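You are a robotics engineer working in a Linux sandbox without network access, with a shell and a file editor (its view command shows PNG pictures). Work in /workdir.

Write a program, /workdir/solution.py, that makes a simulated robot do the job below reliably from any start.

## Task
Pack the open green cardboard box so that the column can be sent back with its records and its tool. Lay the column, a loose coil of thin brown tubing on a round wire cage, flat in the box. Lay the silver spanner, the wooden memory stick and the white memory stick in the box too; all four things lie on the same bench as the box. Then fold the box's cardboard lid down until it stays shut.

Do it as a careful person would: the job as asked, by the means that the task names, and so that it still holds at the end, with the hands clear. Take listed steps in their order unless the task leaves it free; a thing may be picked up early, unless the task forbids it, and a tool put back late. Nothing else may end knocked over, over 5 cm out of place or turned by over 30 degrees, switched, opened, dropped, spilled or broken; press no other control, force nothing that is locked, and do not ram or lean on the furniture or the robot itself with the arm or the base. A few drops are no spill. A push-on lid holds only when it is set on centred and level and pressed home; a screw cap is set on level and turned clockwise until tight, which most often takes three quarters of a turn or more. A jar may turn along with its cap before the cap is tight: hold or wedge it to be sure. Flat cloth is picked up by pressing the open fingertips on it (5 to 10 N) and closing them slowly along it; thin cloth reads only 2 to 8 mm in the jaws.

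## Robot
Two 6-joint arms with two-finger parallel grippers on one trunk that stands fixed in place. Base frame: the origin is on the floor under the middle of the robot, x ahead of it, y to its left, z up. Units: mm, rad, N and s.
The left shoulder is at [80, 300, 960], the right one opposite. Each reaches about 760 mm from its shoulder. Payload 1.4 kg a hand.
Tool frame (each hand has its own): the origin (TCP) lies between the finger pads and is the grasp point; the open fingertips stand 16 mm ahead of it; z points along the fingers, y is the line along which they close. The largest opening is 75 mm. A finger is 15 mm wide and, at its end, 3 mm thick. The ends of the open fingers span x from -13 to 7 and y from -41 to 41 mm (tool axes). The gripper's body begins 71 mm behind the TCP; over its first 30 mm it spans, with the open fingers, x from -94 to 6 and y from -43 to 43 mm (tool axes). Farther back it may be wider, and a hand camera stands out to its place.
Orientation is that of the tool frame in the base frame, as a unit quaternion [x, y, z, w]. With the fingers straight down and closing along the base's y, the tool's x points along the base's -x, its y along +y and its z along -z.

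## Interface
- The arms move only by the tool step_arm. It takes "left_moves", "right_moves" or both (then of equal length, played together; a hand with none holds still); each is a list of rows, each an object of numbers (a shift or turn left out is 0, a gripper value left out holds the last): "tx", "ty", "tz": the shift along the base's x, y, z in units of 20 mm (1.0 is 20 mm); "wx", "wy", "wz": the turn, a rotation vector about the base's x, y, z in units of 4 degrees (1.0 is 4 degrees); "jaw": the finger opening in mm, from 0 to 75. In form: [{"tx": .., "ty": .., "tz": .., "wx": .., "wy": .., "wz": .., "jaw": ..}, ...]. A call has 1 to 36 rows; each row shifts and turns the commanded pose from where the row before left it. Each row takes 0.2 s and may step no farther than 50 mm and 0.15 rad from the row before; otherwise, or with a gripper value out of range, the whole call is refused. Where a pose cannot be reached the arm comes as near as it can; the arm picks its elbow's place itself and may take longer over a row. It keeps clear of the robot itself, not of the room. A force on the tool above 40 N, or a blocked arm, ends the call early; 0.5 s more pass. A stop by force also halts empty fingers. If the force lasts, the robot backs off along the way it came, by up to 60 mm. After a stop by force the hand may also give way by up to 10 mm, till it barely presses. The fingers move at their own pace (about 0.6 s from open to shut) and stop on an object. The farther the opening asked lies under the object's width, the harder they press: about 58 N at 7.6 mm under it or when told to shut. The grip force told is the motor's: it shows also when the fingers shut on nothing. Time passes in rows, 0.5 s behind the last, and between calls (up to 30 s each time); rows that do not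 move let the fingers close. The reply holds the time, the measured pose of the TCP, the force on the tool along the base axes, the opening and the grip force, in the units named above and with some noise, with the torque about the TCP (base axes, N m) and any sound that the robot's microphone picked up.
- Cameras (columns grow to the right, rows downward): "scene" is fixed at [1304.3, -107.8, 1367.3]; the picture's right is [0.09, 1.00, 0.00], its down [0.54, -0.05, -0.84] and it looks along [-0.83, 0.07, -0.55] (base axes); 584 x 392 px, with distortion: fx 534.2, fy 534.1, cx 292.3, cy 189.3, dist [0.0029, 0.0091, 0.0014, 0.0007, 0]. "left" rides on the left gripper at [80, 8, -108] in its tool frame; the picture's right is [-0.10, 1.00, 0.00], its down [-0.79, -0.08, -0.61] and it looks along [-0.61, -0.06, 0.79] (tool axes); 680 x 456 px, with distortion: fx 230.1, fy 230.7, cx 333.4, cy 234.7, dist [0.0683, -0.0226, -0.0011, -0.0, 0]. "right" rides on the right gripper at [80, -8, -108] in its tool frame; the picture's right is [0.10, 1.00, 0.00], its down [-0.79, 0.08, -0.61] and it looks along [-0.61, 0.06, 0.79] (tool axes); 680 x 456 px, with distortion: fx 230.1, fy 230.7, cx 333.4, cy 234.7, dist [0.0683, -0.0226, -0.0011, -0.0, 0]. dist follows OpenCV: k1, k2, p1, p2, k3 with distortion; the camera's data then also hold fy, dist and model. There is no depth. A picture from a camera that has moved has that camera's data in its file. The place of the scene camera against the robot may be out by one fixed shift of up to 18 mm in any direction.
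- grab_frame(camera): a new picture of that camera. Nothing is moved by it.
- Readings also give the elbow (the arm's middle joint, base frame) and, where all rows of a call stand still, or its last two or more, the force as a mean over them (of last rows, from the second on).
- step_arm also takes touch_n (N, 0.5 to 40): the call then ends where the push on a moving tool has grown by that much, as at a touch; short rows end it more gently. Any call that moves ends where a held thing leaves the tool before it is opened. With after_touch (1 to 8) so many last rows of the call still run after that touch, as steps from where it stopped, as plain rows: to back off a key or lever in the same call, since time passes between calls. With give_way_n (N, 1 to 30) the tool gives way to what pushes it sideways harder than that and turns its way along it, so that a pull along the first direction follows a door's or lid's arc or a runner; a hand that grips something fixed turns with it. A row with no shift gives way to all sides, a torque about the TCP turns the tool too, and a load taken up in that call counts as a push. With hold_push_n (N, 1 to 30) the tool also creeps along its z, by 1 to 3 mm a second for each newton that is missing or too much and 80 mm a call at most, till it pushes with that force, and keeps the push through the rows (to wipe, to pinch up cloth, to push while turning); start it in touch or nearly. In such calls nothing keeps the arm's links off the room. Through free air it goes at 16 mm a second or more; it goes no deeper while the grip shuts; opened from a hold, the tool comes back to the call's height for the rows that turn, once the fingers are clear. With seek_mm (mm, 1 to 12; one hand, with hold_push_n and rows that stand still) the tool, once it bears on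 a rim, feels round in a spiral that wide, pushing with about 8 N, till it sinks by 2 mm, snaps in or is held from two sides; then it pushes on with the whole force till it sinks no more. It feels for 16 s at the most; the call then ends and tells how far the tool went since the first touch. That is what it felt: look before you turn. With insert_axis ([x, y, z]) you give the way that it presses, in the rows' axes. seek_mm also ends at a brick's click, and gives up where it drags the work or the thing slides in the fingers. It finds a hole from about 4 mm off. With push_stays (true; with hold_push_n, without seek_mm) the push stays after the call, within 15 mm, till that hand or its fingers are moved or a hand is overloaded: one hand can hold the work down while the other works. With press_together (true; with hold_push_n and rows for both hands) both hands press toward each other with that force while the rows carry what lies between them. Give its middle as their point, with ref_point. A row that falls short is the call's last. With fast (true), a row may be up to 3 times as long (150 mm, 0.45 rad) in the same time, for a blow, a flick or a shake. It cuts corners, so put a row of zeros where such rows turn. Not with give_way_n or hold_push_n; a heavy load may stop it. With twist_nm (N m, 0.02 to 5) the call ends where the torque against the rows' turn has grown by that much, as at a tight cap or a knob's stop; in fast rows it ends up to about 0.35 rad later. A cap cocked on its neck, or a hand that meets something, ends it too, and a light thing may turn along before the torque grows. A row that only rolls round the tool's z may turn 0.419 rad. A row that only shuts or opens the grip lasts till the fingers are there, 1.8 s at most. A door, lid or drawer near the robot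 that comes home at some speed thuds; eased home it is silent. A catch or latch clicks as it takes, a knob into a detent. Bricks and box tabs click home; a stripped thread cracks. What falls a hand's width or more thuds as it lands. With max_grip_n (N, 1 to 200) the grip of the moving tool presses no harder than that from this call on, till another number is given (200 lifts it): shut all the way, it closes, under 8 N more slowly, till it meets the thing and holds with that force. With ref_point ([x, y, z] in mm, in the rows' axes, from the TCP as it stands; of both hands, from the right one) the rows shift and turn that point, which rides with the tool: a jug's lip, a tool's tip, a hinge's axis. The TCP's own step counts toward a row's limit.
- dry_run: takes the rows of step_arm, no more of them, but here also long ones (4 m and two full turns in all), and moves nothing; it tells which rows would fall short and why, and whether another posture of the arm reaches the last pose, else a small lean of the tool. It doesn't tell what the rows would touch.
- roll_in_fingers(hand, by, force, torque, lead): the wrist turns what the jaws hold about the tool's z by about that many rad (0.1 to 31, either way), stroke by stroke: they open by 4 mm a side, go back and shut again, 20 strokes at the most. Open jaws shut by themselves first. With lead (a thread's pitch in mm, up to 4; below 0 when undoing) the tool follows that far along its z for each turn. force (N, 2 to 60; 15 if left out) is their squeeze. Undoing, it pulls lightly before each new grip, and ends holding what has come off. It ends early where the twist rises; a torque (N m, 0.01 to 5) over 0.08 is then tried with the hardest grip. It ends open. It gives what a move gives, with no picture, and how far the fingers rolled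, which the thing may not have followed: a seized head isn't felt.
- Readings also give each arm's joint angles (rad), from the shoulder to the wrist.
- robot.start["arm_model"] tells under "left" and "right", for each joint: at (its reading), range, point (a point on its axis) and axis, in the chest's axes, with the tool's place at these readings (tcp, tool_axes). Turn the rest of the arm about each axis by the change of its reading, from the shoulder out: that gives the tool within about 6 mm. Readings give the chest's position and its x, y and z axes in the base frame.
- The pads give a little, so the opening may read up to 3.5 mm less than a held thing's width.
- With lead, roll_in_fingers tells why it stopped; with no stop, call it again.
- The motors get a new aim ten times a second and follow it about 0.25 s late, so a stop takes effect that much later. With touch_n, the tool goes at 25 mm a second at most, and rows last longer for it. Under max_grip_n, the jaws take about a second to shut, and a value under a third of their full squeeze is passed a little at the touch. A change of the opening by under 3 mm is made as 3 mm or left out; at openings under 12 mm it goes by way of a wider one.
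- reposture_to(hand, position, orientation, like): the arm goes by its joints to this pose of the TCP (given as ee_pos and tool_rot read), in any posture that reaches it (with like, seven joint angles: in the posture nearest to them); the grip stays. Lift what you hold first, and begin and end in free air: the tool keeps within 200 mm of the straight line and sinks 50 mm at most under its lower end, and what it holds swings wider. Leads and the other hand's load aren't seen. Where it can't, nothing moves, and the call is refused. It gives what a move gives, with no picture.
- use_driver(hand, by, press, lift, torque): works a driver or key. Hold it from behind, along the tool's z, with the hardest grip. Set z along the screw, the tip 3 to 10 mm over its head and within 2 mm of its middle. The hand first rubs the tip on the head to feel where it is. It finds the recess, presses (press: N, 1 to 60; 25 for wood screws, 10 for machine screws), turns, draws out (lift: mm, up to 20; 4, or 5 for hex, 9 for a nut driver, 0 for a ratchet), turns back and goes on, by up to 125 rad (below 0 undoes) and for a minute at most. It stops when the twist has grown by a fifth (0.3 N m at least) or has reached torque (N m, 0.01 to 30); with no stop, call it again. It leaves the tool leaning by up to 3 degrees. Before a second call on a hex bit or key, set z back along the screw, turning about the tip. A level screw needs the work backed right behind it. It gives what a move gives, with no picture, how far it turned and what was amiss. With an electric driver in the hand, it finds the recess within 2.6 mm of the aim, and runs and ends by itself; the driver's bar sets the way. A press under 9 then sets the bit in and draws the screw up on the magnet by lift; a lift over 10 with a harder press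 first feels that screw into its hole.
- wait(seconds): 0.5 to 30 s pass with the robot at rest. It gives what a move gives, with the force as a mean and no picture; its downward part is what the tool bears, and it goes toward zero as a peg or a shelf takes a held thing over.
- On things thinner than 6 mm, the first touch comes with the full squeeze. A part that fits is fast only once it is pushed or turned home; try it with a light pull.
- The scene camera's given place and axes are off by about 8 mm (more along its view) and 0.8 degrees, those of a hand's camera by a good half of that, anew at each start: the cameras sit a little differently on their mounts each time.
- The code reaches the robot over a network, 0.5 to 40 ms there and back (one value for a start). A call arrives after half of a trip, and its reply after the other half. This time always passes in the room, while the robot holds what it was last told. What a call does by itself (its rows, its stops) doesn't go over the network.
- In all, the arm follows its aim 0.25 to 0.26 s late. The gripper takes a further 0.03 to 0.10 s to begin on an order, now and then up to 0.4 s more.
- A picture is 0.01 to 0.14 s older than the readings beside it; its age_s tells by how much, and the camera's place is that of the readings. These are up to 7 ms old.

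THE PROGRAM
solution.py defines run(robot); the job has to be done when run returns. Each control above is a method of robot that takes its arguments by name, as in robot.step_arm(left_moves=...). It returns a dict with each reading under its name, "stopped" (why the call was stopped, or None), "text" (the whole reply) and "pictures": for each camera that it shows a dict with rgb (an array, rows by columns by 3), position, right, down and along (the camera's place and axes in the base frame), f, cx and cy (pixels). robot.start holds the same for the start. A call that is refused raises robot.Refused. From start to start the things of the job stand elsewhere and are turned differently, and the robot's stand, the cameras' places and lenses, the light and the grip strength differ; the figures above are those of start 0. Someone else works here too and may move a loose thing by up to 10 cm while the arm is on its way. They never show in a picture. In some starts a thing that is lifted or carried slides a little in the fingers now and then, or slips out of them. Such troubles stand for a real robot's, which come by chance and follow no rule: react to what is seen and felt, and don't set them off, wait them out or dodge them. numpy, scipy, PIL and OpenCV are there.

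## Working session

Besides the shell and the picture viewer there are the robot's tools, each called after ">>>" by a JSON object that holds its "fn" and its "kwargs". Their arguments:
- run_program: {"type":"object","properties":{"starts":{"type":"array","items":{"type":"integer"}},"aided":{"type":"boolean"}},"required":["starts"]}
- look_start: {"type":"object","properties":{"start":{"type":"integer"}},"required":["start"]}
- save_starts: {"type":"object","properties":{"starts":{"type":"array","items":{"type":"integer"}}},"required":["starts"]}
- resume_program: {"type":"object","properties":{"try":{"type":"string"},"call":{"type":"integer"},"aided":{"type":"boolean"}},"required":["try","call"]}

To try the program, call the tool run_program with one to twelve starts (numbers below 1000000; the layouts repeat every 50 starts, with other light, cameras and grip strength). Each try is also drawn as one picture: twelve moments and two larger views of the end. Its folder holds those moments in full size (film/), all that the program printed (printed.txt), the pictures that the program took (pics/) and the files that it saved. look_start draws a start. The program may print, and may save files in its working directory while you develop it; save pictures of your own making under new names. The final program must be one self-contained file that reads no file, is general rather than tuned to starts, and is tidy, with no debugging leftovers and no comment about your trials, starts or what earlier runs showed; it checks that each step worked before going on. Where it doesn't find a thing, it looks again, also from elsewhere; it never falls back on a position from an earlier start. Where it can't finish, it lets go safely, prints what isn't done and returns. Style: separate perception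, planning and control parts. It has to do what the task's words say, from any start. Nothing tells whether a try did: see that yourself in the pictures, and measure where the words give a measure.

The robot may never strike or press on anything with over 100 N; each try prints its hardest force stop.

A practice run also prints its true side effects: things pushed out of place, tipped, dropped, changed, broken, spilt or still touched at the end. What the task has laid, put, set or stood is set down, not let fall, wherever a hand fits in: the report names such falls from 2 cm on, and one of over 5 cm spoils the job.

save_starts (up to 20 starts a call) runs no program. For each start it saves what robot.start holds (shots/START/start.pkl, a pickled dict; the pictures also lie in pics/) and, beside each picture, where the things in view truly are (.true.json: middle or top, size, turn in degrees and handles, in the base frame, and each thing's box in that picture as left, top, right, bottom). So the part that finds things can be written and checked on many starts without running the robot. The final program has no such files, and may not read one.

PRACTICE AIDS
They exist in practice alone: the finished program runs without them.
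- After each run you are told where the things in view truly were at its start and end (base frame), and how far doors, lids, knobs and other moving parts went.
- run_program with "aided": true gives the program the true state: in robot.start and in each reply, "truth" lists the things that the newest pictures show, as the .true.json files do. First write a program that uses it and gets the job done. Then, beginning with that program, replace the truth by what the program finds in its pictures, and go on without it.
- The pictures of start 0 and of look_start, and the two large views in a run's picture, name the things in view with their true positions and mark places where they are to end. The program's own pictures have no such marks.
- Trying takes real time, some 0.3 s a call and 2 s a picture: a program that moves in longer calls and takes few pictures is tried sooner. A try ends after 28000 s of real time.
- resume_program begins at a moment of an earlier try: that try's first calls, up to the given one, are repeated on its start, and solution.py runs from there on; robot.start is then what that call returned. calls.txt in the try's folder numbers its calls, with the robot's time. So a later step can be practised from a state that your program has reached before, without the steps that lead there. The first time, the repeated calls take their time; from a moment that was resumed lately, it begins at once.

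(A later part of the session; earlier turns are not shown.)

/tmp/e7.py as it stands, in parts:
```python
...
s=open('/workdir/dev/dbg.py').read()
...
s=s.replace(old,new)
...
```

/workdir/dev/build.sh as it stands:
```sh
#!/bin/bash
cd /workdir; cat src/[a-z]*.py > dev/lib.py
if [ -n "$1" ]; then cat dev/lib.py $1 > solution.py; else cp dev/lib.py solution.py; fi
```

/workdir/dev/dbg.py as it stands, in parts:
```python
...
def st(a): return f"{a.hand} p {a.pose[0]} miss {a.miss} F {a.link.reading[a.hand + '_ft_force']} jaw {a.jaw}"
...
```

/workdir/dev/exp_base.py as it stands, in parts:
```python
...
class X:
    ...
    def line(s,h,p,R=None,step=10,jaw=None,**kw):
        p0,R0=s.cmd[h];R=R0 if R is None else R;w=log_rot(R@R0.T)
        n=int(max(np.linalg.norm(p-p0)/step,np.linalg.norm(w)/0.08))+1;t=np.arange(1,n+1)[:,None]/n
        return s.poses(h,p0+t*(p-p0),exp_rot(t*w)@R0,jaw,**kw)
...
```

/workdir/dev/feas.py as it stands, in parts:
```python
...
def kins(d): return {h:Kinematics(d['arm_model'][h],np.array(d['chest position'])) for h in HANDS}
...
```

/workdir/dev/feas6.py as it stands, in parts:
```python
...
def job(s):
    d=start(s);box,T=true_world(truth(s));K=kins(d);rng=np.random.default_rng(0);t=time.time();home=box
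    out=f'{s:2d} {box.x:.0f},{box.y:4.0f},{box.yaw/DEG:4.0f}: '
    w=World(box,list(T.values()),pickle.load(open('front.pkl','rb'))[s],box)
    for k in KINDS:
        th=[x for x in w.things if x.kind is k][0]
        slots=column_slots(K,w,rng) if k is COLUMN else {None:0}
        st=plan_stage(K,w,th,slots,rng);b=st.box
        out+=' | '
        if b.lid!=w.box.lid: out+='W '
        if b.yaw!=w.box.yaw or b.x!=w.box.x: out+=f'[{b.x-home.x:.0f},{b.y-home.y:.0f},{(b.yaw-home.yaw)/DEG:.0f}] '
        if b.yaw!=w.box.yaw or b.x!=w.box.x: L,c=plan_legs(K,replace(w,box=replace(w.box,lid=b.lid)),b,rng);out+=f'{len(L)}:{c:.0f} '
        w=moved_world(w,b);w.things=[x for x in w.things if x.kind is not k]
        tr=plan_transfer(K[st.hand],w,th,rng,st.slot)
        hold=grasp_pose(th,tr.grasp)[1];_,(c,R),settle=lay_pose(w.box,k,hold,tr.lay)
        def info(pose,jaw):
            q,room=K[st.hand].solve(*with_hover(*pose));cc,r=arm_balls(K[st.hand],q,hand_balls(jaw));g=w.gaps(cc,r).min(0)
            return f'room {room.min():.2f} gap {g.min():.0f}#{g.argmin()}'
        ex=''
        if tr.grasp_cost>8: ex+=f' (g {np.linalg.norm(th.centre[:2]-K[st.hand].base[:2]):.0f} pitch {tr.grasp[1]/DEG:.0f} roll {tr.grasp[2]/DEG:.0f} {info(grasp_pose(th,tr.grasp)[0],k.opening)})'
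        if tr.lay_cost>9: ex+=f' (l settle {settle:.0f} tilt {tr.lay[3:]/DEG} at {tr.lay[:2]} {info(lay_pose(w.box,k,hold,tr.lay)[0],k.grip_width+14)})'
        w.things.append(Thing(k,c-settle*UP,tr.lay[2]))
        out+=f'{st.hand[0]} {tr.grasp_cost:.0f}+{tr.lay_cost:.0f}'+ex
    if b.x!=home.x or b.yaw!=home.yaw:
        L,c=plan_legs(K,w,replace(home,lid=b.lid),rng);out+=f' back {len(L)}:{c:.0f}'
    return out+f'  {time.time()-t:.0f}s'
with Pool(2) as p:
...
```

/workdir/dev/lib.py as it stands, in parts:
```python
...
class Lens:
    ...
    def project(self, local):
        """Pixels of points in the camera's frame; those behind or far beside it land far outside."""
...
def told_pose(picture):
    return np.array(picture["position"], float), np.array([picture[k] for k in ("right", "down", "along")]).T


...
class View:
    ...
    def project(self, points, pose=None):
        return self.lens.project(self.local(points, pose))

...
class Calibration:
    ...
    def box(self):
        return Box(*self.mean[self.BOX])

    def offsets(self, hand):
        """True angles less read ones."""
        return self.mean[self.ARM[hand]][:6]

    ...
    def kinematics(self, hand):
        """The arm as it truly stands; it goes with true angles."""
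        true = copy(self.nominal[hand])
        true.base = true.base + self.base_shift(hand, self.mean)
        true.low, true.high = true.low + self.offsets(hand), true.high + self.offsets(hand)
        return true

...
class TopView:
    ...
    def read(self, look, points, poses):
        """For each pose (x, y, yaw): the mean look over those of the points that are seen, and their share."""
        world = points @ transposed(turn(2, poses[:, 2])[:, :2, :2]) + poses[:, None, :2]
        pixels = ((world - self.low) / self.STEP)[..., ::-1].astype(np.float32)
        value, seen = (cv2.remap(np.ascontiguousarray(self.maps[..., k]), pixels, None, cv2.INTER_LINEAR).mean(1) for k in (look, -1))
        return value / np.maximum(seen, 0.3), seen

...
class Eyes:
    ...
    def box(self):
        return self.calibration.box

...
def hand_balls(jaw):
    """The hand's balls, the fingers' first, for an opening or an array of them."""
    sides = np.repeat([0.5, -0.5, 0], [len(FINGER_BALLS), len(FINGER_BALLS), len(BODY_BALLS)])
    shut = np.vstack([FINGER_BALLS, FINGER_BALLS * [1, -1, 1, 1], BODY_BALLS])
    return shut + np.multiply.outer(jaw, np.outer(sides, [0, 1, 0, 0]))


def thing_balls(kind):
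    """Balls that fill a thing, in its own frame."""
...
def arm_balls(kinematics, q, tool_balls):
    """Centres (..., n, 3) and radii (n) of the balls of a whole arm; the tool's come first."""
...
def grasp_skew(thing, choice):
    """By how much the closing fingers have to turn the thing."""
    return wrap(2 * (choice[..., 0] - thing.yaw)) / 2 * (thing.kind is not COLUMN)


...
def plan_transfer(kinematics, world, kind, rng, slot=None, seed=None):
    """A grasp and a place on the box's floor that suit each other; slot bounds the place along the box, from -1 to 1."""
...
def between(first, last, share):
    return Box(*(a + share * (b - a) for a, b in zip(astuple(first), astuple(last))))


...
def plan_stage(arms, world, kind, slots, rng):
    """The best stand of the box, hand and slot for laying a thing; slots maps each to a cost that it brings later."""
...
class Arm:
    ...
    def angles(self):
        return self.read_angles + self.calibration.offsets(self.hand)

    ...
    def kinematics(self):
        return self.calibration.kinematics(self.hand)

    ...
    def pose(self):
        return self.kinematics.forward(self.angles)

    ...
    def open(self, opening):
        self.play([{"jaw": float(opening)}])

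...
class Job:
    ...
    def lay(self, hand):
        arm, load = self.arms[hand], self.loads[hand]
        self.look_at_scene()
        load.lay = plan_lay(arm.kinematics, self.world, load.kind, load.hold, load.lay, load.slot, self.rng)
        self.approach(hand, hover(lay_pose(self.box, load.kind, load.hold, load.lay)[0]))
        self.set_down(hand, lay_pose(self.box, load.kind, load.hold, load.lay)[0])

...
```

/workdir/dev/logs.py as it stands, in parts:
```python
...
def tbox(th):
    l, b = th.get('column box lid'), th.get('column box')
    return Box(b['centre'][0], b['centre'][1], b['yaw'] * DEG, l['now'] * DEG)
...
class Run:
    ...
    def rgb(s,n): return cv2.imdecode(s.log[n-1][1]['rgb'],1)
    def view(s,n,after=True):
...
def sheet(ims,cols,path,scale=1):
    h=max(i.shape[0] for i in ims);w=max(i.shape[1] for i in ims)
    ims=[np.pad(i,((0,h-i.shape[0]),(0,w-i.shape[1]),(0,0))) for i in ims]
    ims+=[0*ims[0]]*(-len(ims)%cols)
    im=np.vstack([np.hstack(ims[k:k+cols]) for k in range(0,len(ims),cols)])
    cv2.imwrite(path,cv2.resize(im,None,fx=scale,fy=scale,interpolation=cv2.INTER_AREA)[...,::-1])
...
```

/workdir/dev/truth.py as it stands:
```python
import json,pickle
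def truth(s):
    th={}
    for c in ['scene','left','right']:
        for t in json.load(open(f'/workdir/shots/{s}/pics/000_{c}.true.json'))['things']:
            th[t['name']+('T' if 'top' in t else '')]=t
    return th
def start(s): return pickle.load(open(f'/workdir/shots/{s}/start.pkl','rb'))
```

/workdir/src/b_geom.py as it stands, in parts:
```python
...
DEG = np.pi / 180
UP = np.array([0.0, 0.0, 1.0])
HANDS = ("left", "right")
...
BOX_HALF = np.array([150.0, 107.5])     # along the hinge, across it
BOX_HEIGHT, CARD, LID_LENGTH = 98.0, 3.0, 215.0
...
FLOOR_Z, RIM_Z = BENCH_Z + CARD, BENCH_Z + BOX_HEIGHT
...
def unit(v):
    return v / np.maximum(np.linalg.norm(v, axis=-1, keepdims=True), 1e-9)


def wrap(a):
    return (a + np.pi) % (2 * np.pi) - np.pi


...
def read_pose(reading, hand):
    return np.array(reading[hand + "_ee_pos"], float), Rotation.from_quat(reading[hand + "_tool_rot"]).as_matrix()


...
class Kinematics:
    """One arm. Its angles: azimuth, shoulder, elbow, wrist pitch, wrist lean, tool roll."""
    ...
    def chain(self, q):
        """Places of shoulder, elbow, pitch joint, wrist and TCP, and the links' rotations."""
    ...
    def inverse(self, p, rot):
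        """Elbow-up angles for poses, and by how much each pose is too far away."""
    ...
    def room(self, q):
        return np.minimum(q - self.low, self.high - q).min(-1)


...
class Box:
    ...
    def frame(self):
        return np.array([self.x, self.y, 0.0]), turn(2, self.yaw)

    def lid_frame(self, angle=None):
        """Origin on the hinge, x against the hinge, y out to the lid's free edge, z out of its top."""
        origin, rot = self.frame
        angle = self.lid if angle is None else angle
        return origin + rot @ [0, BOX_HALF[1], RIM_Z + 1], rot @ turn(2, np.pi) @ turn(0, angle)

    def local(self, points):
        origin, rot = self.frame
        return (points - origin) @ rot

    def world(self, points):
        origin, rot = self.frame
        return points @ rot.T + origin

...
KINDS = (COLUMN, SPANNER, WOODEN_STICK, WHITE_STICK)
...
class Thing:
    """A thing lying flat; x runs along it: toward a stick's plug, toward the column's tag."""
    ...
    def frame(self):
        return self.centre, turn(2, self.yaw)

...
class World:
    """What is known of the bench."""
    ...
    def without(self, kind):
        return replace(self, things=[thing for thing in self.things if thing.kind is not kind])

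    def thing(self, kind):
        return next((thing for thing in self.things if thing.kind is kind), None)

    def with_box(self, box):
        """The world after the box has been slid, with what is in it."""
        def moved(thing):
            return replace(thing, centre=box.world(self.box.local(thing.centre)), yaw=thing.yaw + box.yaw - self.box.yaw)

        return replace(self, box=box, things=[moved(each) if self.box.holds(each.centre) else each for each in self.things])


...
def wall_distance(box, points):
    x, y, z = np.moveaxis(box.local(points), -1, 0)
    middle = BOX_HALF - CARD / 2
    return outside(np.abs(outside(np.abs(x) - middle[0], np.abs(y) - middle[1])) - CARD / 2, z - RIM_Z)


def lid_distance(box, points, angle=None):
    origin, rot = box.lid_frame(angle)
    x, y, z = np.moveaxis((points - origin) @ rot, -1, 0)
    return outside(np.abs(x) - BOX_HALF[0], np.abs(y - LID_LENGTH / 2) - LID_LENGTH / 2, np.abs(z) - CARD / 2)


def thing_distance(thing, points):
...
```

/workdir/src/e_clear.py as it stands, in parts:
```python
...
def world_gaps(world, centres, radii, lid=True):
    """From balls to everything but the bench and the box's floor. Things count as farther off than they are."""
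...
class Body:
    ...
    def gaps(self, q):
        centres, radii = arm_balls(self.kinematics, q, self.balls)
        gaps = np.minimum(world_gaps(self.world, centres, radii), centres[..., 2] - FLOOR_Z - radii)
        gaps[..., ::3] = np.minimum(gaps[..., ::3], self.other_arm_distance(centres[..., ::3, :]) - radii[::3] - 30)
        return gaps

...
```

View /workdir/runs/017_start14/film.png

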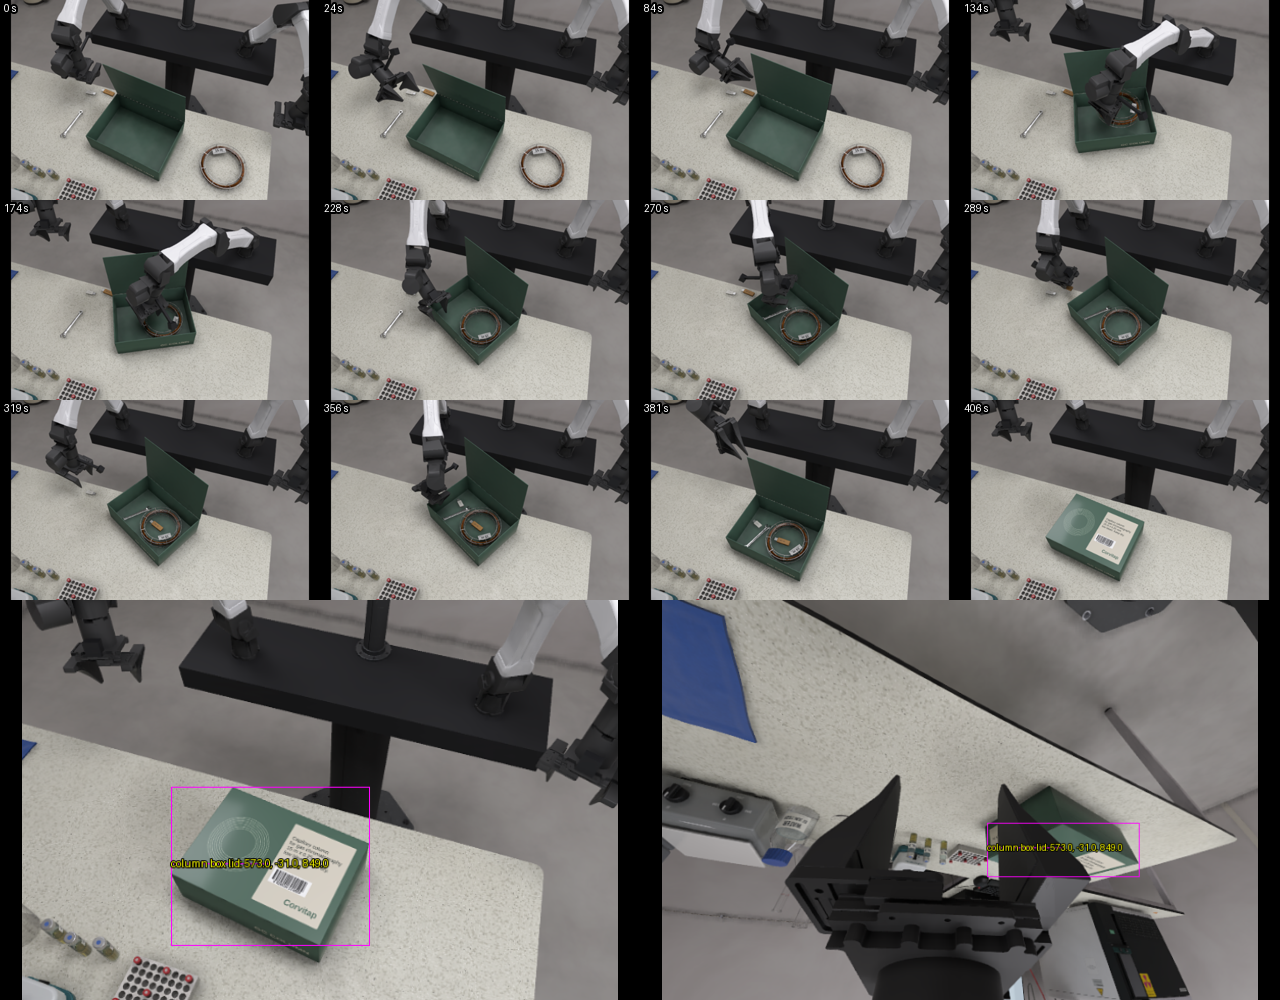

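```bash
cd /workdir; grep -n "p2[0-9]\]\|p3[0-6]\]\|p1[6-9]\]" runs/017_start14/trace.txt | grep "fit" | cut -c1-200; cd dev; OMP_NUM_THREADS=1 python logs.py 017_start14 27 29 30 32 33 35; cat > /tmp/a.py <<'EOF'
import sys; sys.path.insert(0,'/workdir/dev')
from logs import *
np.set_printoptions(precision=1,suppress=True,linewidth=200)
r=Run('017_start14')
for n in (18,21,26,27,29,30,32,33,35,37):
    v=r.view(n);E=r.E;tb=tbox(r.th);b=E.box
    reading=r.log[n-1][2]
    kin=E.calibration.kinematics('left');q=v.angles['left']+E.calibration.offsets('left')
    c,rad=arm_balls(kin,q,hand_balls(v.jaws['left']))
    gl=lid_distance(b,c)-rad;gw=wall_distance(b,c)-rad
    print(n,np.array(astuple(b))/[1,1,DEG,DEG],np.array(astuple(tb))/[1,1,DEG,DEG],'q',q/DEG,'room',round(float(kin.room(q)),2),'lid',gl.min().round(),gl.argmin(),len(rad),'wall',gw.min().round(),gw.argmin(), reading['left_joint angles'])
print(kin.low/DEG,kin.high/DEG)
EOF
OMP_NUM_THREADS=1 python /tmp/a.py
```

```text
31:[   73 c25 p17]    fit right ok  n101 0.85 s1 err [1.1 4.2 0.5 0. ] off [-0.  -0.1  0.7  3.3  0.  -2.4] doubt 1.5
38:[   95 c41 p20]    fit left ok  n57 0.77 s5 err [ 1.   4.6  0.  -0.1] off [ 0.1 -0.6  0.4  3.1 -0.5 -0.8] doubt 2.0
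47:[  116 c56 p23]    fit left BAD n8 1.00 s2 err [ 1.8  3.9 -0.2  1.2] off [ 0.1 -0.6  0.4  3.  -0.5 -0.9] doubt 2.3
51:[  118 c59 p25]    fit left BAD n0 0.00 s0 err [ 2.   3.8 -0.2  1.2] off [ 0.1 -0.7  0.4  3.  -0.5 -0.9] doubt 2.3
58:[  134 c71 p28]    fit left ok  n48 1.00 s5 err [ 2.7  3.5 -0.3  1.2] off [ 0.  -0.3  0.1  3.2 -0.4 -0.9] doubt 1.9
67:[  147 c85 p31]    fit left ok  n38 0.95 s13 err [ 3.7  4.  -0.2  1.2] off [-0.1  0.1 -0.2  2.8 -0.4 -0.9] doubt 1.8
78:[  156 c96 p34]    fit left ok  n51 0.96 s2 err [3.  4.3 0.  1.4] off [-0.1  0.1 -0.2  2.8 -0.5 -0.9] doubt 1.8
90:[  174 c114 p36]    fit left ok  n65 0.96 s6 err [3.5 3.9 0.3 0.6] off [-0.2  0.4 -0.3  2.7 -0.8 -0.9] doubt 1.4
18 [571.8 -27.2  81.3  93.4] [571.  -32.   81.   93.1] q [28.3  2.9 89.2 77.9 11.  47.3] room 0.46 lid 249.0 35 78 wall 322.0 35 [-0.496, 0.063, 0.0, 1.785, 1.073, 1.37, -0.841]
21 [486.6  10.  115.8  95.6] [485.    6.  116.   94.6] q [-43.   -2.3  87.8  45.6  12.7  15.9] room 1.03 lid 14.0 24 78 wall 190.0 18 [0.752, -0.028, 0.0, 1.766, 0.501, 1.34, -0.291]
26 [487.2   9.8 115.7  95.8] [485.    6.  116.   94.6] q [10.  61.9 34.5 75.5 -0.8 -5. ] room 0.4 lid 211.0 64 78 wall 161.0 42 [-0.173, 1.093, 0.0, 0.834, 1.026, 1.576, 0.073]
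27 [487.2   9.7 115.8  95.8] [485.    6.  116.   94.6] q [-32.4  57.8  22.8  81.6   7.   69.1] room 0.19 lid 54.0 65 78 wall 48.0 0 [0.567, 1.021, 0.0, 0.628, 1.133, 1.44, -1.222]
29 [487.9   9.3 115.8  95.9] [485.    5.  116.   94.8] q [-35.3  65.1  18.3  88.4   6.9  85.1] room 0.12 lid 28.0 65 78 wall 54.0 2 [0.618, 1.141, 0.0, 0.557, 1.25, 1.443, -1.499]
30 [488.    9.1 115.8  96.1] [485.    5.  116.   94.9] q [-35.3  65.   22.1  85.2   7.   84.7] room 0.18 lid 29.0 65 78 wall 51.0 5 [0.616, 1.14, 0.0, 0.623, 1.192, 1.442, -1.492]
32 [488.9   8.7 115.9  94.9] [486.    4.  116.   93.2] q [-34.8  66.5  12.7  90.4   7.3  85.2] room 0.03 lid 29.0 65 78 wall 52.0 0 [0.607, 1.159, 0.0, 0.464, 1.29, 1.438, -1.503]
33 [489.1   8.4 116.   94.5] [486.    4.  116.   93.1] q [-34.9  66.1  16.7  88.5   7.3  84.2] room 0.09 lid 27.0 67 78 wall 53.0 2 [0.607, 1.155, 0.0, 0.527, 1.26, 1.436, -1.485]
35 [489.9   7.2 116.2  90.5] [487.    4.  116.   89.9] q [-32.6  60.7  22.9  87.1  14.7  90.5] room 0.2 lid 45.0 68 78 wall 48.0 0 [0.567, 1.054, 0.0, 0.648, 1.23, 1.306, -1.595]
37 [490.2   7.6 116.3  90.5] [487.    4.  116.   89.9] q [-32.6  60.9  22.8  87.   14.5  90.4] room 0.2 lid 44.0 68 78 wall 49.0 0 [0.567, 1.054, 0.0, 0.648, 1.23, 1.306, -1.595]
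[-173.2  -87.6   11.1  -71.6  -88.8 -118.9] [147.8 118.4 160.9 104.4  87.2 117.1]
```

View /workdir/view/s.png

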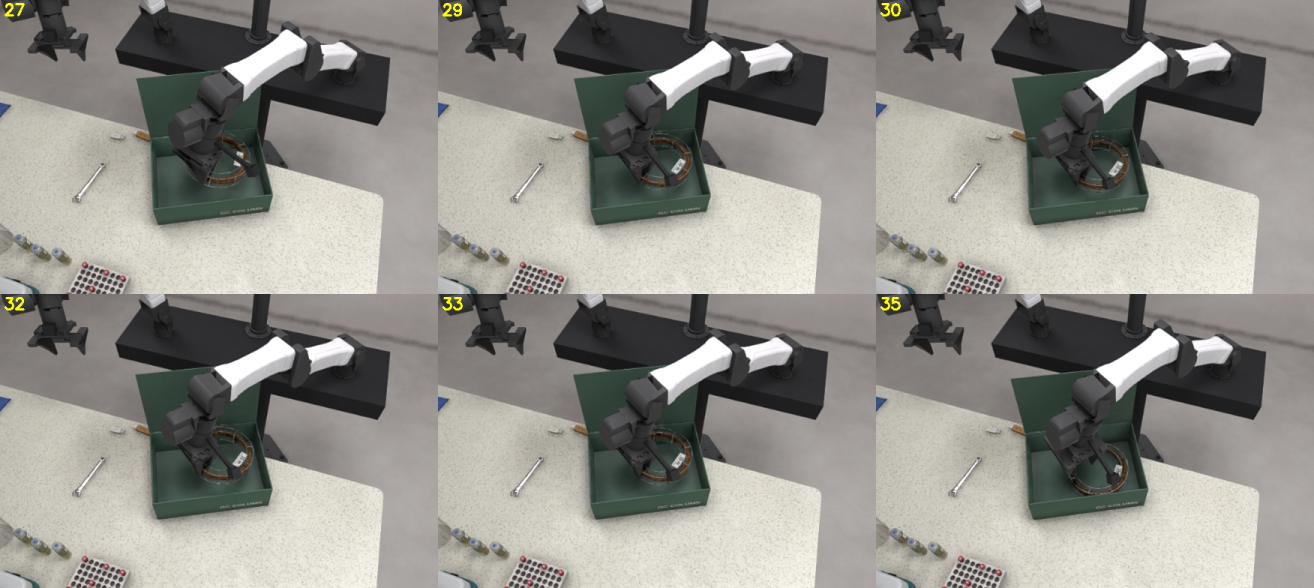

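```bash
cd /workdir; ls runs/017_start14 | head -20; sed -n '74,80p;86,92p' runs/017_start14/calls.txt | cut -c1-420; cat > /tmp/a.py <<'EOF'
import sys; sys.path.insert(0,'/workdir/dev')
from logs import *
np.set_printoptions(precision=1,suppress=True,linewidth=200)
r=Run('017_start14')
for n in (18,21,26,27,29,30,32,33,35,37):
    v=r.view(n);E=r.E;tb=tbox(r.th);b=E.box
    reading=r.log[n-1][2]
    kin=E.calibration.kinematics('left');q=v.angles['left']+E.calibration.offsets('left')
    nom=E.calibration.nominal['left']
    print(n,'true elbow',kin.chain(q)[0][1],'nominal',nom.chain(v.angles['left'])[0][1],'read',reading['left_elbow'],'my elbow',v.angles['left'][1:4]/DEG,'read',np.array(reading['left_joint angles'])[[1,3,4]]/DEG, 'lid top', b.lid_frame()[0]+b.lid_frame()[1]@[0,215,0])
EOF
OMP_NUM_THREADS=1 python /tmp/a.py
```

```text
calls.txt
film
film.png
log.pkl
pics
printed.txt
solution.py
trace.txt
74 138.3 s step_arm
75 139.5 s step_arm
76 140.2 s step_arm
77 141.1 s step_arm
78 142.5 s step_arm
79 143.4 s step_arm
80 144.8 s step_arm
86 148.7 s step_arm
87 149.4 s step_arm
88 150.4 s step_arm
89 151.7 s step_arm
90 152.6 s step_arm
91 154.0 s step_arm
92 154.9 s step_arm
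18 true elbow [ 103.2  322.1 1222.1] nominal [  91.6  317.  1223.6] read [92.2, 317.2, 1223.0] my elbow [ 3.5 88.6 75.1] read [  3.6 102.3  61.5] lid top [ 453.    -8.9 1063.6]
21 true elbow [  81.6  298.9 1220.7] nominal [  69.   291.4 1223.9] read [69.3, 291.0, 1223.9] my elbow [-1.6 87.4 42.5] read [ -1.6 101.2  28.7] lid top [ 370.8  -45.9 1063. ]
26 true elbow [ 323.8  348.8 1080.8] nominal [ 310.5  343.6 1081.6] read [311.0, 344.3, 1081.0] my elbow [62.6 34.1 72.5] read [62.6 47.8 58.8] lid top [ 370.7  -46.4 1062.9]
27 true elbow [ 280.2  174.5 1097.1] nominal [ 266.6  168.3 1098. ] read [267.1, 168.1, 1098.1] my elbow [58.5 22.4 78.6] read [58.5 36.  64.9] lid top [ 371.   -46.4 1062.9]
29 true elbow [ 285.5  155.3 1067.9] nominal [ 271.9  149.3 1069.9] read [272.1, 149.0, 1070.0] my elbow [65.4 18.1 85.3] read [65.4 31.9 71.6] lid top [ 371.4  -47.  1062.9]
30 true elbow [ 285.6  155.6 1068.2] nominal [ 272.   149.7 1070.3] read [271.9, 150.1, 1069.9] my elbow [65.3 21.9 82. ] read [65.3 35.7 68.3] lid top [ 370.8  -47.6 1062.8]
32 true elbow [ 286.   155.1 1063. ] nominal [ 275.   150.5 1065.7] read [275.1, 150.1, 1066.0] my elbow [66.4 12.9 87.6] read [66.4 26.6 73.9] lid top [ 375.6  -46.4 1063.2]
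33 true elbow [ 285.3  155.5 1064.8] nominal [ 274.3  150.9 1067.6] read [275.0, 151.0, 1066.9] my elbow [66.  16.9 85.7] read [66.2 30.2 72.2] lid top [ 377.2  -46.1 1063.3]
35 true elbow [ 281.4  170.1 1087. ] nominal [ 270.7  165.8 1089.9] read [270.8, 166.1, 1090.0] my elbow [60.5 23.1 84.4] read [60.4 37.1 70.5] lid top [ 391.7  -41.2 1064. ]
37 true elbow [ 281.1  168.4 1087. ] nominal [ 270.7  165.8 1089.9] read [270.8, 166.1, 1090.0] my elbow [60.5 23.1 84.4] read [60.4 37.1 70.5] lid top [ 392.1  -40.8 1064. ]
```

```bash
cd /workdir; cat > /tmp/a.py <<'EOF'
import sys; sys.path.insert(0,'/workdir/dev')
from logs import *
r=Run('017_start14');ims=[]
for n in (32,35):
    v=r.view(n);E=r.E
    kin=E.calibration.kinematics('left');q=v.angles['left']+E.calibration.offsets('left')
    c,rad=arm_balls(kin,q,hand_balls(v.jaws['left']))
    S=3;im=cv2.resize(r.rgb(n),None,fx=S,fy=S,interpolation=cv2.INTER_CUBIC)
    im=(255*(im/255.)**.6).astype(np.uint8);raw=im.copy()
    loc=v.local(c)
    for p,l,R in list(zip(v.project(c),loc,rad))[62:]:
        cv2.circle(im,tuple(((p+.5)*S).astype(int).tolist()),int(S*R*v.lens.focal[0]/l[2]),(255,0,0),1)
    o,R=E.box.lid_frame();P=np.array([[-150,0,0],[150,0,0],[150,215,0],[-150,215,0]])@R.T+o
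    cv2.polylines(im,[((v.project(P)+.5)*S).astype(np.int32)],True,(255,255,0),1)
    ims+=[raw[90:560,600:1500],im[90:560,600:1500]]
sheet(ims,2,'/workdir/view/s.png',.8)
EOF
OMP_NUM_THREADS=1 python /tmp/a.py
```

```text
(no output)
```

View /workdir/view/s.png

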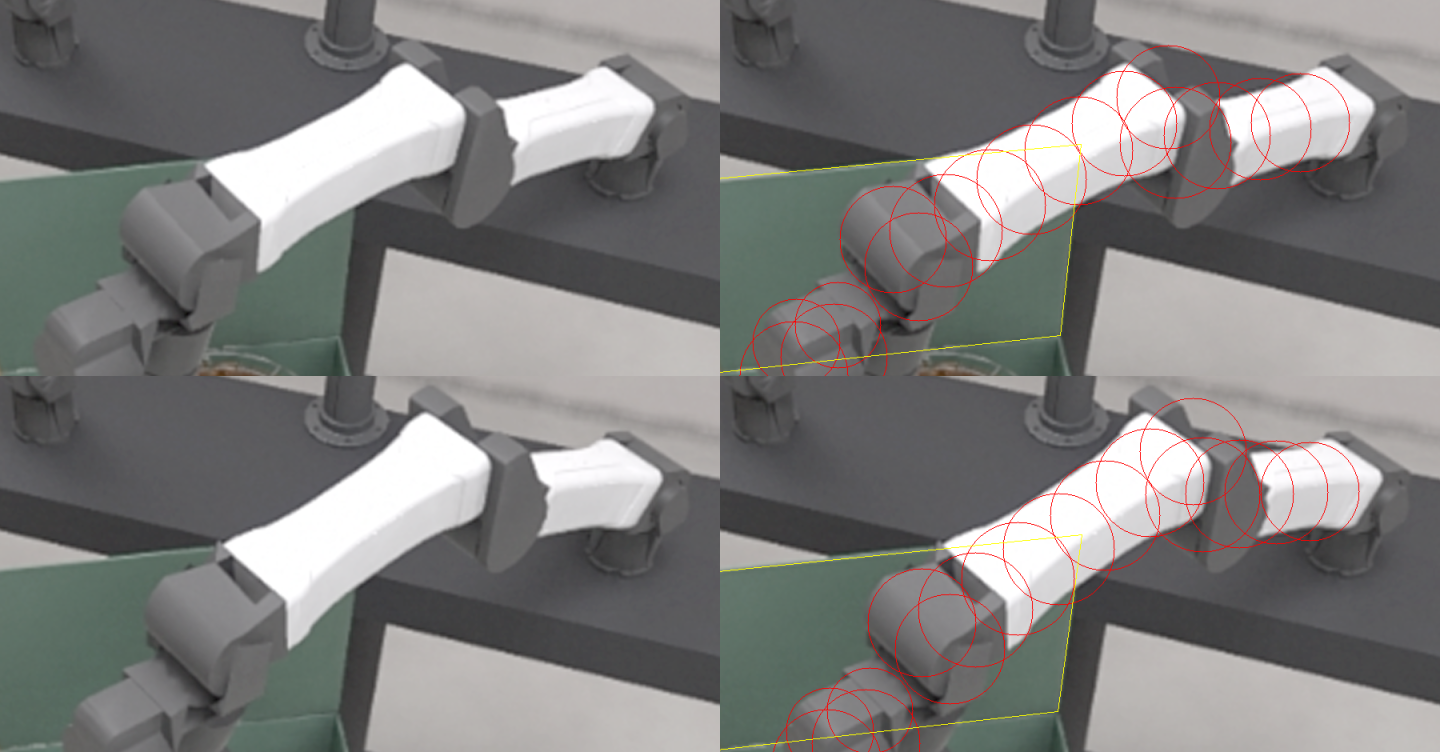

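```bash
cd /workdir; cat > /tmp/a.py <<'EOF'
import sys; sys.path.insert(0,'/workdir/dev')
from logs import *
import glob,os
np.set_printoptions(precision=2,suppress=True,linewidth=200)
cands=[]
for d in sorted(glob.glob('/workdir/runs/01[47]_start*')):
    name=os.path.basename(d)
    r=Run(name)
    nom={h:Kinematics(r.start['arm_model'][h],np.array(r.start['chest position'])) for h in HANDS}
    for n,e in enumerate(r.log,1):
        cam,pic,reading=e[:3]
        pos,ax=told_pose(pic)
        for h in HANDS:
            if cam==h: continue
            q=nom[h].inverse(*read_pose(reading,h))[0];pl,ro=nom[h].chain(q)
            loc=(pl[1]-pos)@ax
            if loc[2]<50: continue
            px=loc[:2]/loc[2]*pic['f']+[pic['cx'],pic['cy']]
            W,H=(584,392) if cam=='scene' else (680,456)
            if not(35<px[0]<W-35 and 40<px[1]<H-35): continue
            dirn=unit(pl[1]-pos)@ro[1]
            cands.append((name,n,h,cam,pic['f']/loc[2],dirn,q[2]/DEG))
print(len(cands))
for tgt in ([0,1,0],[0,-1,0],[0,0,-1],[1,0,0],[-1,0,0],[0,0,1]):
    c=sorted(cands,key=lambda c:-(c[5]@tgt)-.5*c[4])[:3]
    print(tgt,c)
EOF
OMP_NUM_THREADS=1 python /tmp/a.py
```

```text
223
[0, 1, 0] [('014_start2', 89, 'left', 'right', np.float64(0.45129028258301124), array([-0.33,  0.94,  0.06]), np.float64(82.3577460290535)), ('017_start14', 86, 'left', 'right', np.float64(0.4351036966576081), array([-0.32,  0.94,  0.07]), np.float64(86.3834283607034)), ('014_start7', 128, 'left', 'right', np.float64(0.44842262486962725), array([-0.36,  0.93,  0.08]), np.float64(84.72281222183551))]
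[0, -1, 0] [('014_start30', 70, 'right', 'left', np.float64(0.49496906039443156), array([-0.17, -0.98, -0.12]), np.float64(84.92900171679818)), ('017_start14', 20, 'right', 'left', np.float64(0.4178558406101285), array([-0.24, -0.96, -0.15]), np.float64(87.10414405623524)), ('014_start10', 80, 'right', 'left', np.float64(0.3929540936680199), array([-0.32, -0.94,  0.09]), np.float64(83.02639704337805))]
[0, 0, -1] [('014_start8', 31, 'right', 'scene', np.float64(0.5328883076656401), array([ 0.29, -0.1 , -0.95]), np.float64(22.799582234972725)), ('014_start8', 35, 'right', 'scene', np.float64(0.5318688324152013), array([ 0.29, -0.09, -0.95]), np.float64(21.278539867174484)), ('014_start10', 40, 'right', 'scene', np.float64(0.6285201788017513), array([ 0.37,  0.21, -0.9 ]), np.float64(21.911538970019837))]
[1, 0, 0] [('014_start11', 26, 'left', 'scene', np.float64(0.6810104114298652), array([ 0.93, -0.34, -0.15]), np.float64(85.15917763305542)), ('014_start11', 28, 'left', 'scene', np.float64(0.680461074719272), array([ 0.93, -0.34, -0.15]), np.float64(85.02769699532392)), ('014_start11', 8, 'left', 'scene', np.float64(0.6806789462027488), array([ 0.9 , -0.16, -0.41]), np.float64(55.872098642819495))]
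[-1, 0, 0] [('014_start1', 79, 'left', 'right', np.float64(0.4320589667952427), array([-0.57,  0.82, -0.05]), np.float64(84.70632427592102)), ('017_start15', 29, 'right', 'left', np.float64(0.440963986574098), array([-0.47, -0.87, -0.12]), np.float64(84.0518146223373)), ('014_start2', 20, 'right', 'left', np.float64(0.33431345198787815), array([-0.46, -0.89, -0.05]), np.float64(86.9734143669722))]
[0, 0, 1] [('014_start33', 92, 'right', 'scene', np.float64(0.5375365909043683), array([-0.19,  0.55,  0.81]), np.float64(96.08882094089161)), ('014_start11', 18, 'left', 'scene', np.float64(0.6406928044803476), array([ 0.45, -0.7 ,  0.56]), np.float64(133.72171956615526)), ('014_start33', 68, 'right', 'scene', np.float64(0.526940265004218), array([0.59, 0.68, 0.42]), np.float64(30.566492825198008))]
```

```bash
cd /workdir; cat > /tmp/elb.py <<'EOF'
import sys; sys.path.insert(0,'/workdir/dev')
from logs import *
ims=[]
for name,n,h in [('014_start2',89,'left'),('014_start30',70,'right'),('014_start8',31,'right'),('014_start10',40,'right'),('014_start11',26,'left'),('014_start11',18,'left')]:
    r=Run(name);v=r.view(n);E=r.E
    kin=E.calibration.kinematics(h);q=v.angles[h]+E.calibration.offsets(h)
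    c,rad=arm_balls(kin,q,hand_balls(v.jaws[h]));pl,ro=kin.chain(q)
    mid=v.project(pl[1]);loc=v.local(pl[1]);S=2.0/(v.lens.focal[0]/loc[2])
    M=np.array([[S,0,240-S*mid[0]],[0,S,260-S*mid[1]]])
    im=cv2.warpAffine(r.rgb(n),M,(480,480),flags=cv2.INTER_CUBIC);im=(255*(im/255.)**.55).astype(np.uint8)
    def px(P): return (v.project(P)@M[:,:2].T+M[:,2]).astype(np.int32)
    for P,R in list(zip(c,rad))[62:]:
        a=np.linspace(0,2*np.pi,30);w=unit(P-v.pose[0]);e1=unit(np.cross(w,[.1,.2,1]));e2=np.cross(w,e1)
        cv2.polylines(im,[px(P+R*(np.outer(np.cos(a),e1)+np.outer(np.sin(a),e2)))],True,(255,0,0),1)
    cv2.line(im,*map(tuple,px(pl[1]+np.outer([-50,50],ro[0][:,1])).tolist()),(0,255,0),1)
    cv2.polylines(im,[px(np.array(pl[:3]))],False,(0,255,255),1)
    ims.append(im)
sheet(ims,3,'/workdir/view/s.png',1)
EOF
OMP_NUM_THREADS=1 python /tmp/elb.py
```

```text
(no output)
```

View /workdir/view/s.png

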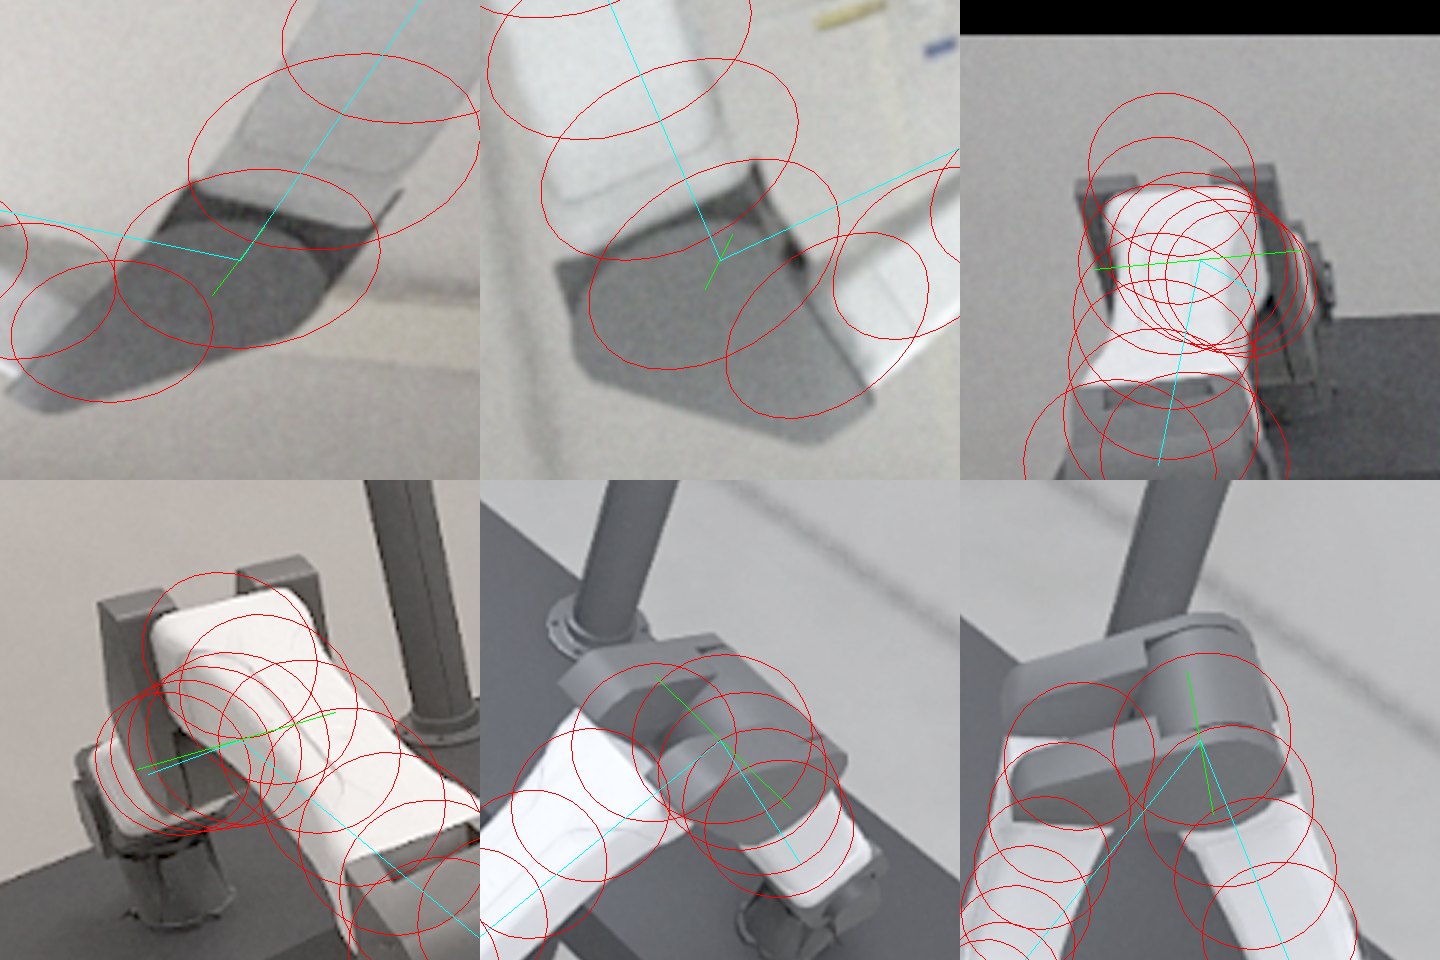

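```bash
cd /workdir; cat > /tmp/e8.py <<'EOF'
import sys
sys.path.insert(0,'/workdir/dev'); from ed import *
between('e_clear.py','LINK_BALLS = (','\n\ndef hand_balls','''LINK_BALLS = ([(0, 0, 0, 0, z, 42) for z in (90, 150, 210)]
              + [(1, 1, x, y, 0, r) for x, r in ((0, 44), (-62, 38)) for y in (-25, 25)]
              + [(1, 1, -58 + 0.24 * z, 0, z, 40) for z in (35, 75, 115, 150, 185, 220)]
              + [(2, 2, 0, y, 0, 36) for y in (-15, 15)]
              + [(3, 2, x, 0, z, r) for x in (-48, -80) for z, r in ((0, 36), (-32, 28))])
''')
EOF
python /tmp/e8.py; dev/build.sh dev/dbg.py; cd dev; cp feas6.py feas6_old.py; python - <<'EOF'
s=open('feas6.py').read()
s=s.replace("plan_stage(K,w,th,slots,rng)","plan_stage(K,w,k,slots,rng)")
s=s.replace("w=moved_world(w,b);w.things=[x for x in w.things if x.kind is not k]\n        tr=plan_transfer(K[st.hand],w,th,rng,st.slot)","w=w.with_box(b)\n        tr=plan_transfer(K[st.hand],w,k,rng,st.slot);w=w.without(k)")
s=s.replace("w.gaps(cc,r)","world_gaps(w,cc,r)")
s=s.replace("w.things.append(Thing(k,c-settle*UP,tr.lay[2]))","w.things.append(Thing(k,c-settle*UP,tr.lay[2]));W[k.name]=(w.box,[(x.kind.name,x.centre,x.yaw) for x in w.things],w.front,home)")
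s=s.replace("    for k in KINDS:\n","    W={}\n    for k in KINDS:\n").replace("    return out+","    pickle.dump(W,open(f'/tmp/world{s}.pkl','wb'))\n    return out+")
open('feas6.py','w').write(s)
EOF
OMP_NUM_THREADS=1 timeout 570 python feas6.py > /tmp/feas6.txt 2>&1; cut -c1-260 /tmp/feas6.txt
```

```text
 0 600, -25, -22:  | l 2+4 | r 3+4 | r 2+9 | r 0+1  14s
 1 659,  25,  85:  | W [-80,70,-75] 2:8 l 1+2 | r 14+10 (g 598 pitch 36 roll 2 room 0.25 gap 40#62) (l settle 7 tilt [-5.5  1.4] at [-83.7 -23.4] room 0.27 gap 14#57) | l 6+3 | [-136,-65,-75] 1:0 r 1+7 back 1:8  145s
 2 576,   3,  90:  | W [-30,10,20] 1:3 l 0+8 | [-86,7,-35] 2:6 r 2+2 | r 1+1 | r 0+0 back 1:7  131s
 3 508,  13,-120:  | l 0+4 | r 2+3 | r 4+2 | r 0+0  13s
 4 536,  37,  34:  | [-20,0,-55] 1:0 l 1+3 | r 2+4 | r 1+3 | r 0+3 back 1:0  45s
 5 572,  24, 155:  | l 1+1 | [-51,36,55] 1:0 r 3+4 | r 4+2 | r 0+0 back 1:0  81s
 6 507,   1,  74:  | W [-20,0,20] 1:0 l 0+8 | [-30,10,-15] 1:0 r 1+3 | r 2+1 | r 0+0 back 1:0  102s
 7 550,  -2,  89:  | W [0,0,20] 1:2 l 1+9 (l settle 11 tilt [ 0.6 -7.8] at [49.7  9.1] room 0.85 gap 15#10) | [0,0,0] 1:2 r 17+22 (g 643 pitch 41 roll 0 room 0.22 gap 37#62) (l settle 6 tilt [-4.   4.7] at [-61.6 -69. ] room 0.28 gap 5#56) | [0,0,-35] 1:0 r 13
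 8 634, 111,  -2:  | W l 1+1 | r 6+15 (l settle 7 tilt [-3.6 11.9] at [-70.2 -21.2] room 0.24 gap 9#56) | l 4+2 | [-115,-151,0] 1:0 r 0+1 back 1:0  38s
 9 555, -19, -16:  | W l 1+1 | r 2+2 | r 2+2 | r 2+1  14s
10 522, -20,  87:  | W [-32,60,35] 1:0 l 0+4 | [-42,60,-20] 1:1 r 0+3 | r 2+2 | r 0+1 back 1:0  103s
11 578,  -4, -99:  | l 0+5 | r 2+3 | r 2+3 | r 0+1  16s
12 557,  28,   3:  | W l 1+2 | r 1+2 | r 1+4 | r 5+10 (l settle 6 tilt [  9.6 -19.1] at [24.7 36.2] room 0.29 gap 14#22)  19s
```

```bash
cd /workdir/dev; sed -n 8p /tmp/feas6.txt; cp lib.py /tmp/lib_snapshot.py; (OMP_NUM_THREADS=1 nohup python feas6.py $(seq 13 39) > /tmp/feas6b.txt 2>&1 &) ; sleep 575; cut -c1-330 /tmp/feas6b.txt
```

```text
 7 550,  -2,  89:  | W [0,0,20] 1:2 l 1+9 (l settle 11 tilt [ 0.6 -7.8] at [49.7  9.1] room 0.85 gap 15#10) | [0,0,0] 1:2 r 17+22 (g 643 pitch 41 roll 0 room 0.22 gap 37#62) (l settle 6 tilt [-4.   4.7] at [-61.6 -69. ] room 0.28 gap 5#56) | [0,0,-35] 1:0 r 13+2 (g 590 pitch 40 roll -5 room 0.23 gap 36#61) | r 0+2 back 1:0  171s
13 613,  43,  82:  | [-113,-3,55] 3:15 l 0+3 | [-133,17,-45] 2:7 r 2+2 | r 2+2 | r 0+0 back 1:4  164s
14 572, -31,  81:  | W [-20,0,20] 1:2 l 0+8 | [-72,11,0] 1:0 r 4+4 | r 4+3 | r 0+9 back 1:0  143s
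15 596,  44, 173:  | l 1+2 | [-20,0,35] 1:0 r 1+4 | r 1+8 | l 4+2 back 1:0  46s
16 591,-100,-134:  | [-91,140,0] 1:0 l 0+3 | r 4+4 | r 2+2 | r 0+0 back 1:0  24s
17 538,  69,  88:  | W [-38,-9,35] 1:0 l 0+5 | [-58,-9,-20] 1:0 r 0+1 | r 3+3 | r 0+2 back 1:0  107s
18 579, 100, 176:  | l 1+1 | [-89,-80,20] 1:0 r 2+3 | r 2+6 | r 0+6 back 1:0  61s
19 559, -25, 102:  | W l 0+8 | [-59,-5,-35] 2:8 r 0+2 | r 1+5 | r 0+1 back 2:8  98s
20 546, -14, 101:  | W l 0+8 | [-46,-6,-20] 1:0 r 3+6 | r 1+3 | r 0+10 (l settle 6 tilt [ -8.8 -20.5] at [-97.1  70.9] room 0.34 gap 14#22) back 1:0  94s
21 666,  -7,-173:  | [-141,47,-20] 1:0 l 1+2 | [-141,-3,0] 1:0 r 3+4 | W r 3+2 | r 1+2 back 1:0  59s
22 530, 100, -90:  | l 0+7 | [-20,30,0] 1:0 r 4+3 | l 2+4 | r 0+18 (l settle 4 tilt [ 5.1 11.4] at [119.4  -4.9] room 0.27 gap 14#4) back 1:0  43s
23 599,  33,-169:  | l 0+7 | [-99,-43,0] 1:0 r 3+5 | r 3+6 | r 0+9 (l settle 4 tilt [-2.3 20. ] at [113.6  42.6] room 0.31 gap 14#7) back 1:0  27s
```

```bash
cd /workdir/dev; cat > feas8.py <<'EOF'
# re-picking from random places in the box
from feas import *
from multiprocessing import Pool
np.set_printoptions(precision=0,suppress=True,linewidth=200)
BY={k.name:k for k in KINDS}
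def job(a):
    s,ki,seed=a;k=KINDS[ki]
    d=start(s);K=kins(d);rng=np.random.default_rng(seed);t=time.time()
    box,things,front,home=pickle.load(open(f'/tmp/world{s}.pkl','rb'))[k.name]
    w=World(box,[Thing(BY[n],c,y) for n,c,y in things if n!=k.name],front,home)
    while True:
        loc=np.r_[rng.uniform(-1,1,2)*BOX_HALF,FLOOR_Z+k.size[2]/2];th=Thing(k,box.world(loc),rng.uniform(-np.pi,np.pi))
        b=thing_balls(k);P=b[:,:3]@th.frame[1].T+th.centre
        wall=((BOX_HALF-CARD-np.abs(box.local(P)[:,:2])).min(1)-b[:,3]).min()
        oth=min([(thing_distance(o,P)-b[:,3]).min() for o in w.things]+[99])
        if wall>0 and oth>0: break
    w.things.append(th)
    slots={None:0}
    st=plan_stage(K,w,k,slots,rng)
    tr=plan_transfer(K[st.hand],w.with_box(st.box),k,rng)
    return f'{s} {k.name[:6]} at {loc[:2]} yaw {wrap(th.yaw-box.yaw)/DEG:.0f} wall {wall:.0f} other {oth:.0f}: {st.hand} stage {st.cost:.0f} = {tr.grasp_cost:.0f}+{tr.lay_cost:.0f} turn {(st.box.yaw-box.yaw)/DEG:.0f} skew {grasp_skew(w.with_box(st.box).thing(k),tr.grasp)/DEG:.0f} {time.time()-t:.0f}s'
jobs=[(s,ki,s*10+ki) for s in [int(a) for a in sys.argv[1:]] for ki in (1,2,3)]
with Pool(2) as p:
    for o in p.imap(job,jobs): print(o,flush=True)
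EOF
sleep 420; cut -c1-330 /tmp/feas6b.txt | tail -n +12
```

```text
24 630, 159,  96:  | W [-105,-109,0] 1:2 l 0+11 (l settle 11 tilt [-3.2  6.9] at [49.4  9. ] room 0.89 gap 13#10) | [-105,-109,-35] 1:4 r 3+5 | r 0+1 | r 1+2 back 1:3  157s
25 548, -47, -84:  | l 2+2 | r 1+3 | r 8+2 | r 0+3  15s
26 472, -81, -29:  | l 0+7 | r 2+4 | r 0+2 | r 1+5  14s
27 536,  55, -86:  | l 0+3 | r 3+3 | r 2+3 | r 1+2  13s
28 502, 135,   6:  | l 0+9 (l settle 9 tilt [-1.7 -6.3] at [36.3  5.5] room 0.65 gap 13#35) | r 1+3 | r 4+4 | r 0+8  18s
29 515, -10, -36:  | l 1+2 | r 1+4 | r 3+3 | r 1+3  14s
30 529, -10, -74:  | l 0+3 | r 2+4 | l 4+4 | r 1+2  13s
31 607,  -2, 110:  | [-50,0,35] 1:2 l 1+3 | [-70,0,90] 1:0 r 1+2 | r 2+2 | r 0+9 back 2:7  123s
32 588,  25,  20:  | [-20,0,-55] 1:0 l 1+1 | r 4+3 | l 5+2 | r 1+2 back 1:0  36s
33 619,  76,-124:  | l 0+7 | r 9+11 (g 617 pitch 37 roll 0 room 0.24 gap 39#62) (l settle 7 tilt [-4.4 -8.8] at [ 73.8 -18.8] room 0.24 gap 11#56) | [-96,4,0] 1:0 r 3+2 | r 0+5 back 1:0  44s
34 500, -29,  30:  | [-20,0,-55] 1:0 l 0+5 | r 2+4 | r 1+2 | r 1+5 back 1:0  37s
35 568,  -3,   2:  | W l 1+2 | r 1+2 | r 2+2 | r 2+8  21s
36 616,  44,  87:  | W [-91,-4,20] 1:6 l 0+8 | [-91,-4,0] 1:0 r 3+14 (l settle 6 tilt [-4.9 -2. ] at [-68.8 -52.9] room 0.24 gap 10#58) | r 3+8 | [-91,-4,-20] 1:0 r 0+2 back 1:2  177s
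37 564,  62,-169:  | l 0+1 | W r 1+3 | r 6+4 | r 0+1  41s
38 511,  22,  24:  | [-20,0,-55] 1:0 l 1+2 | r 3+3 | r 1+3 | r 0+1 back 1:0  36s
39 504, -53,  13:  | r 2+3 | r 2+2 | r 0+1 | r 0+0  14s
```

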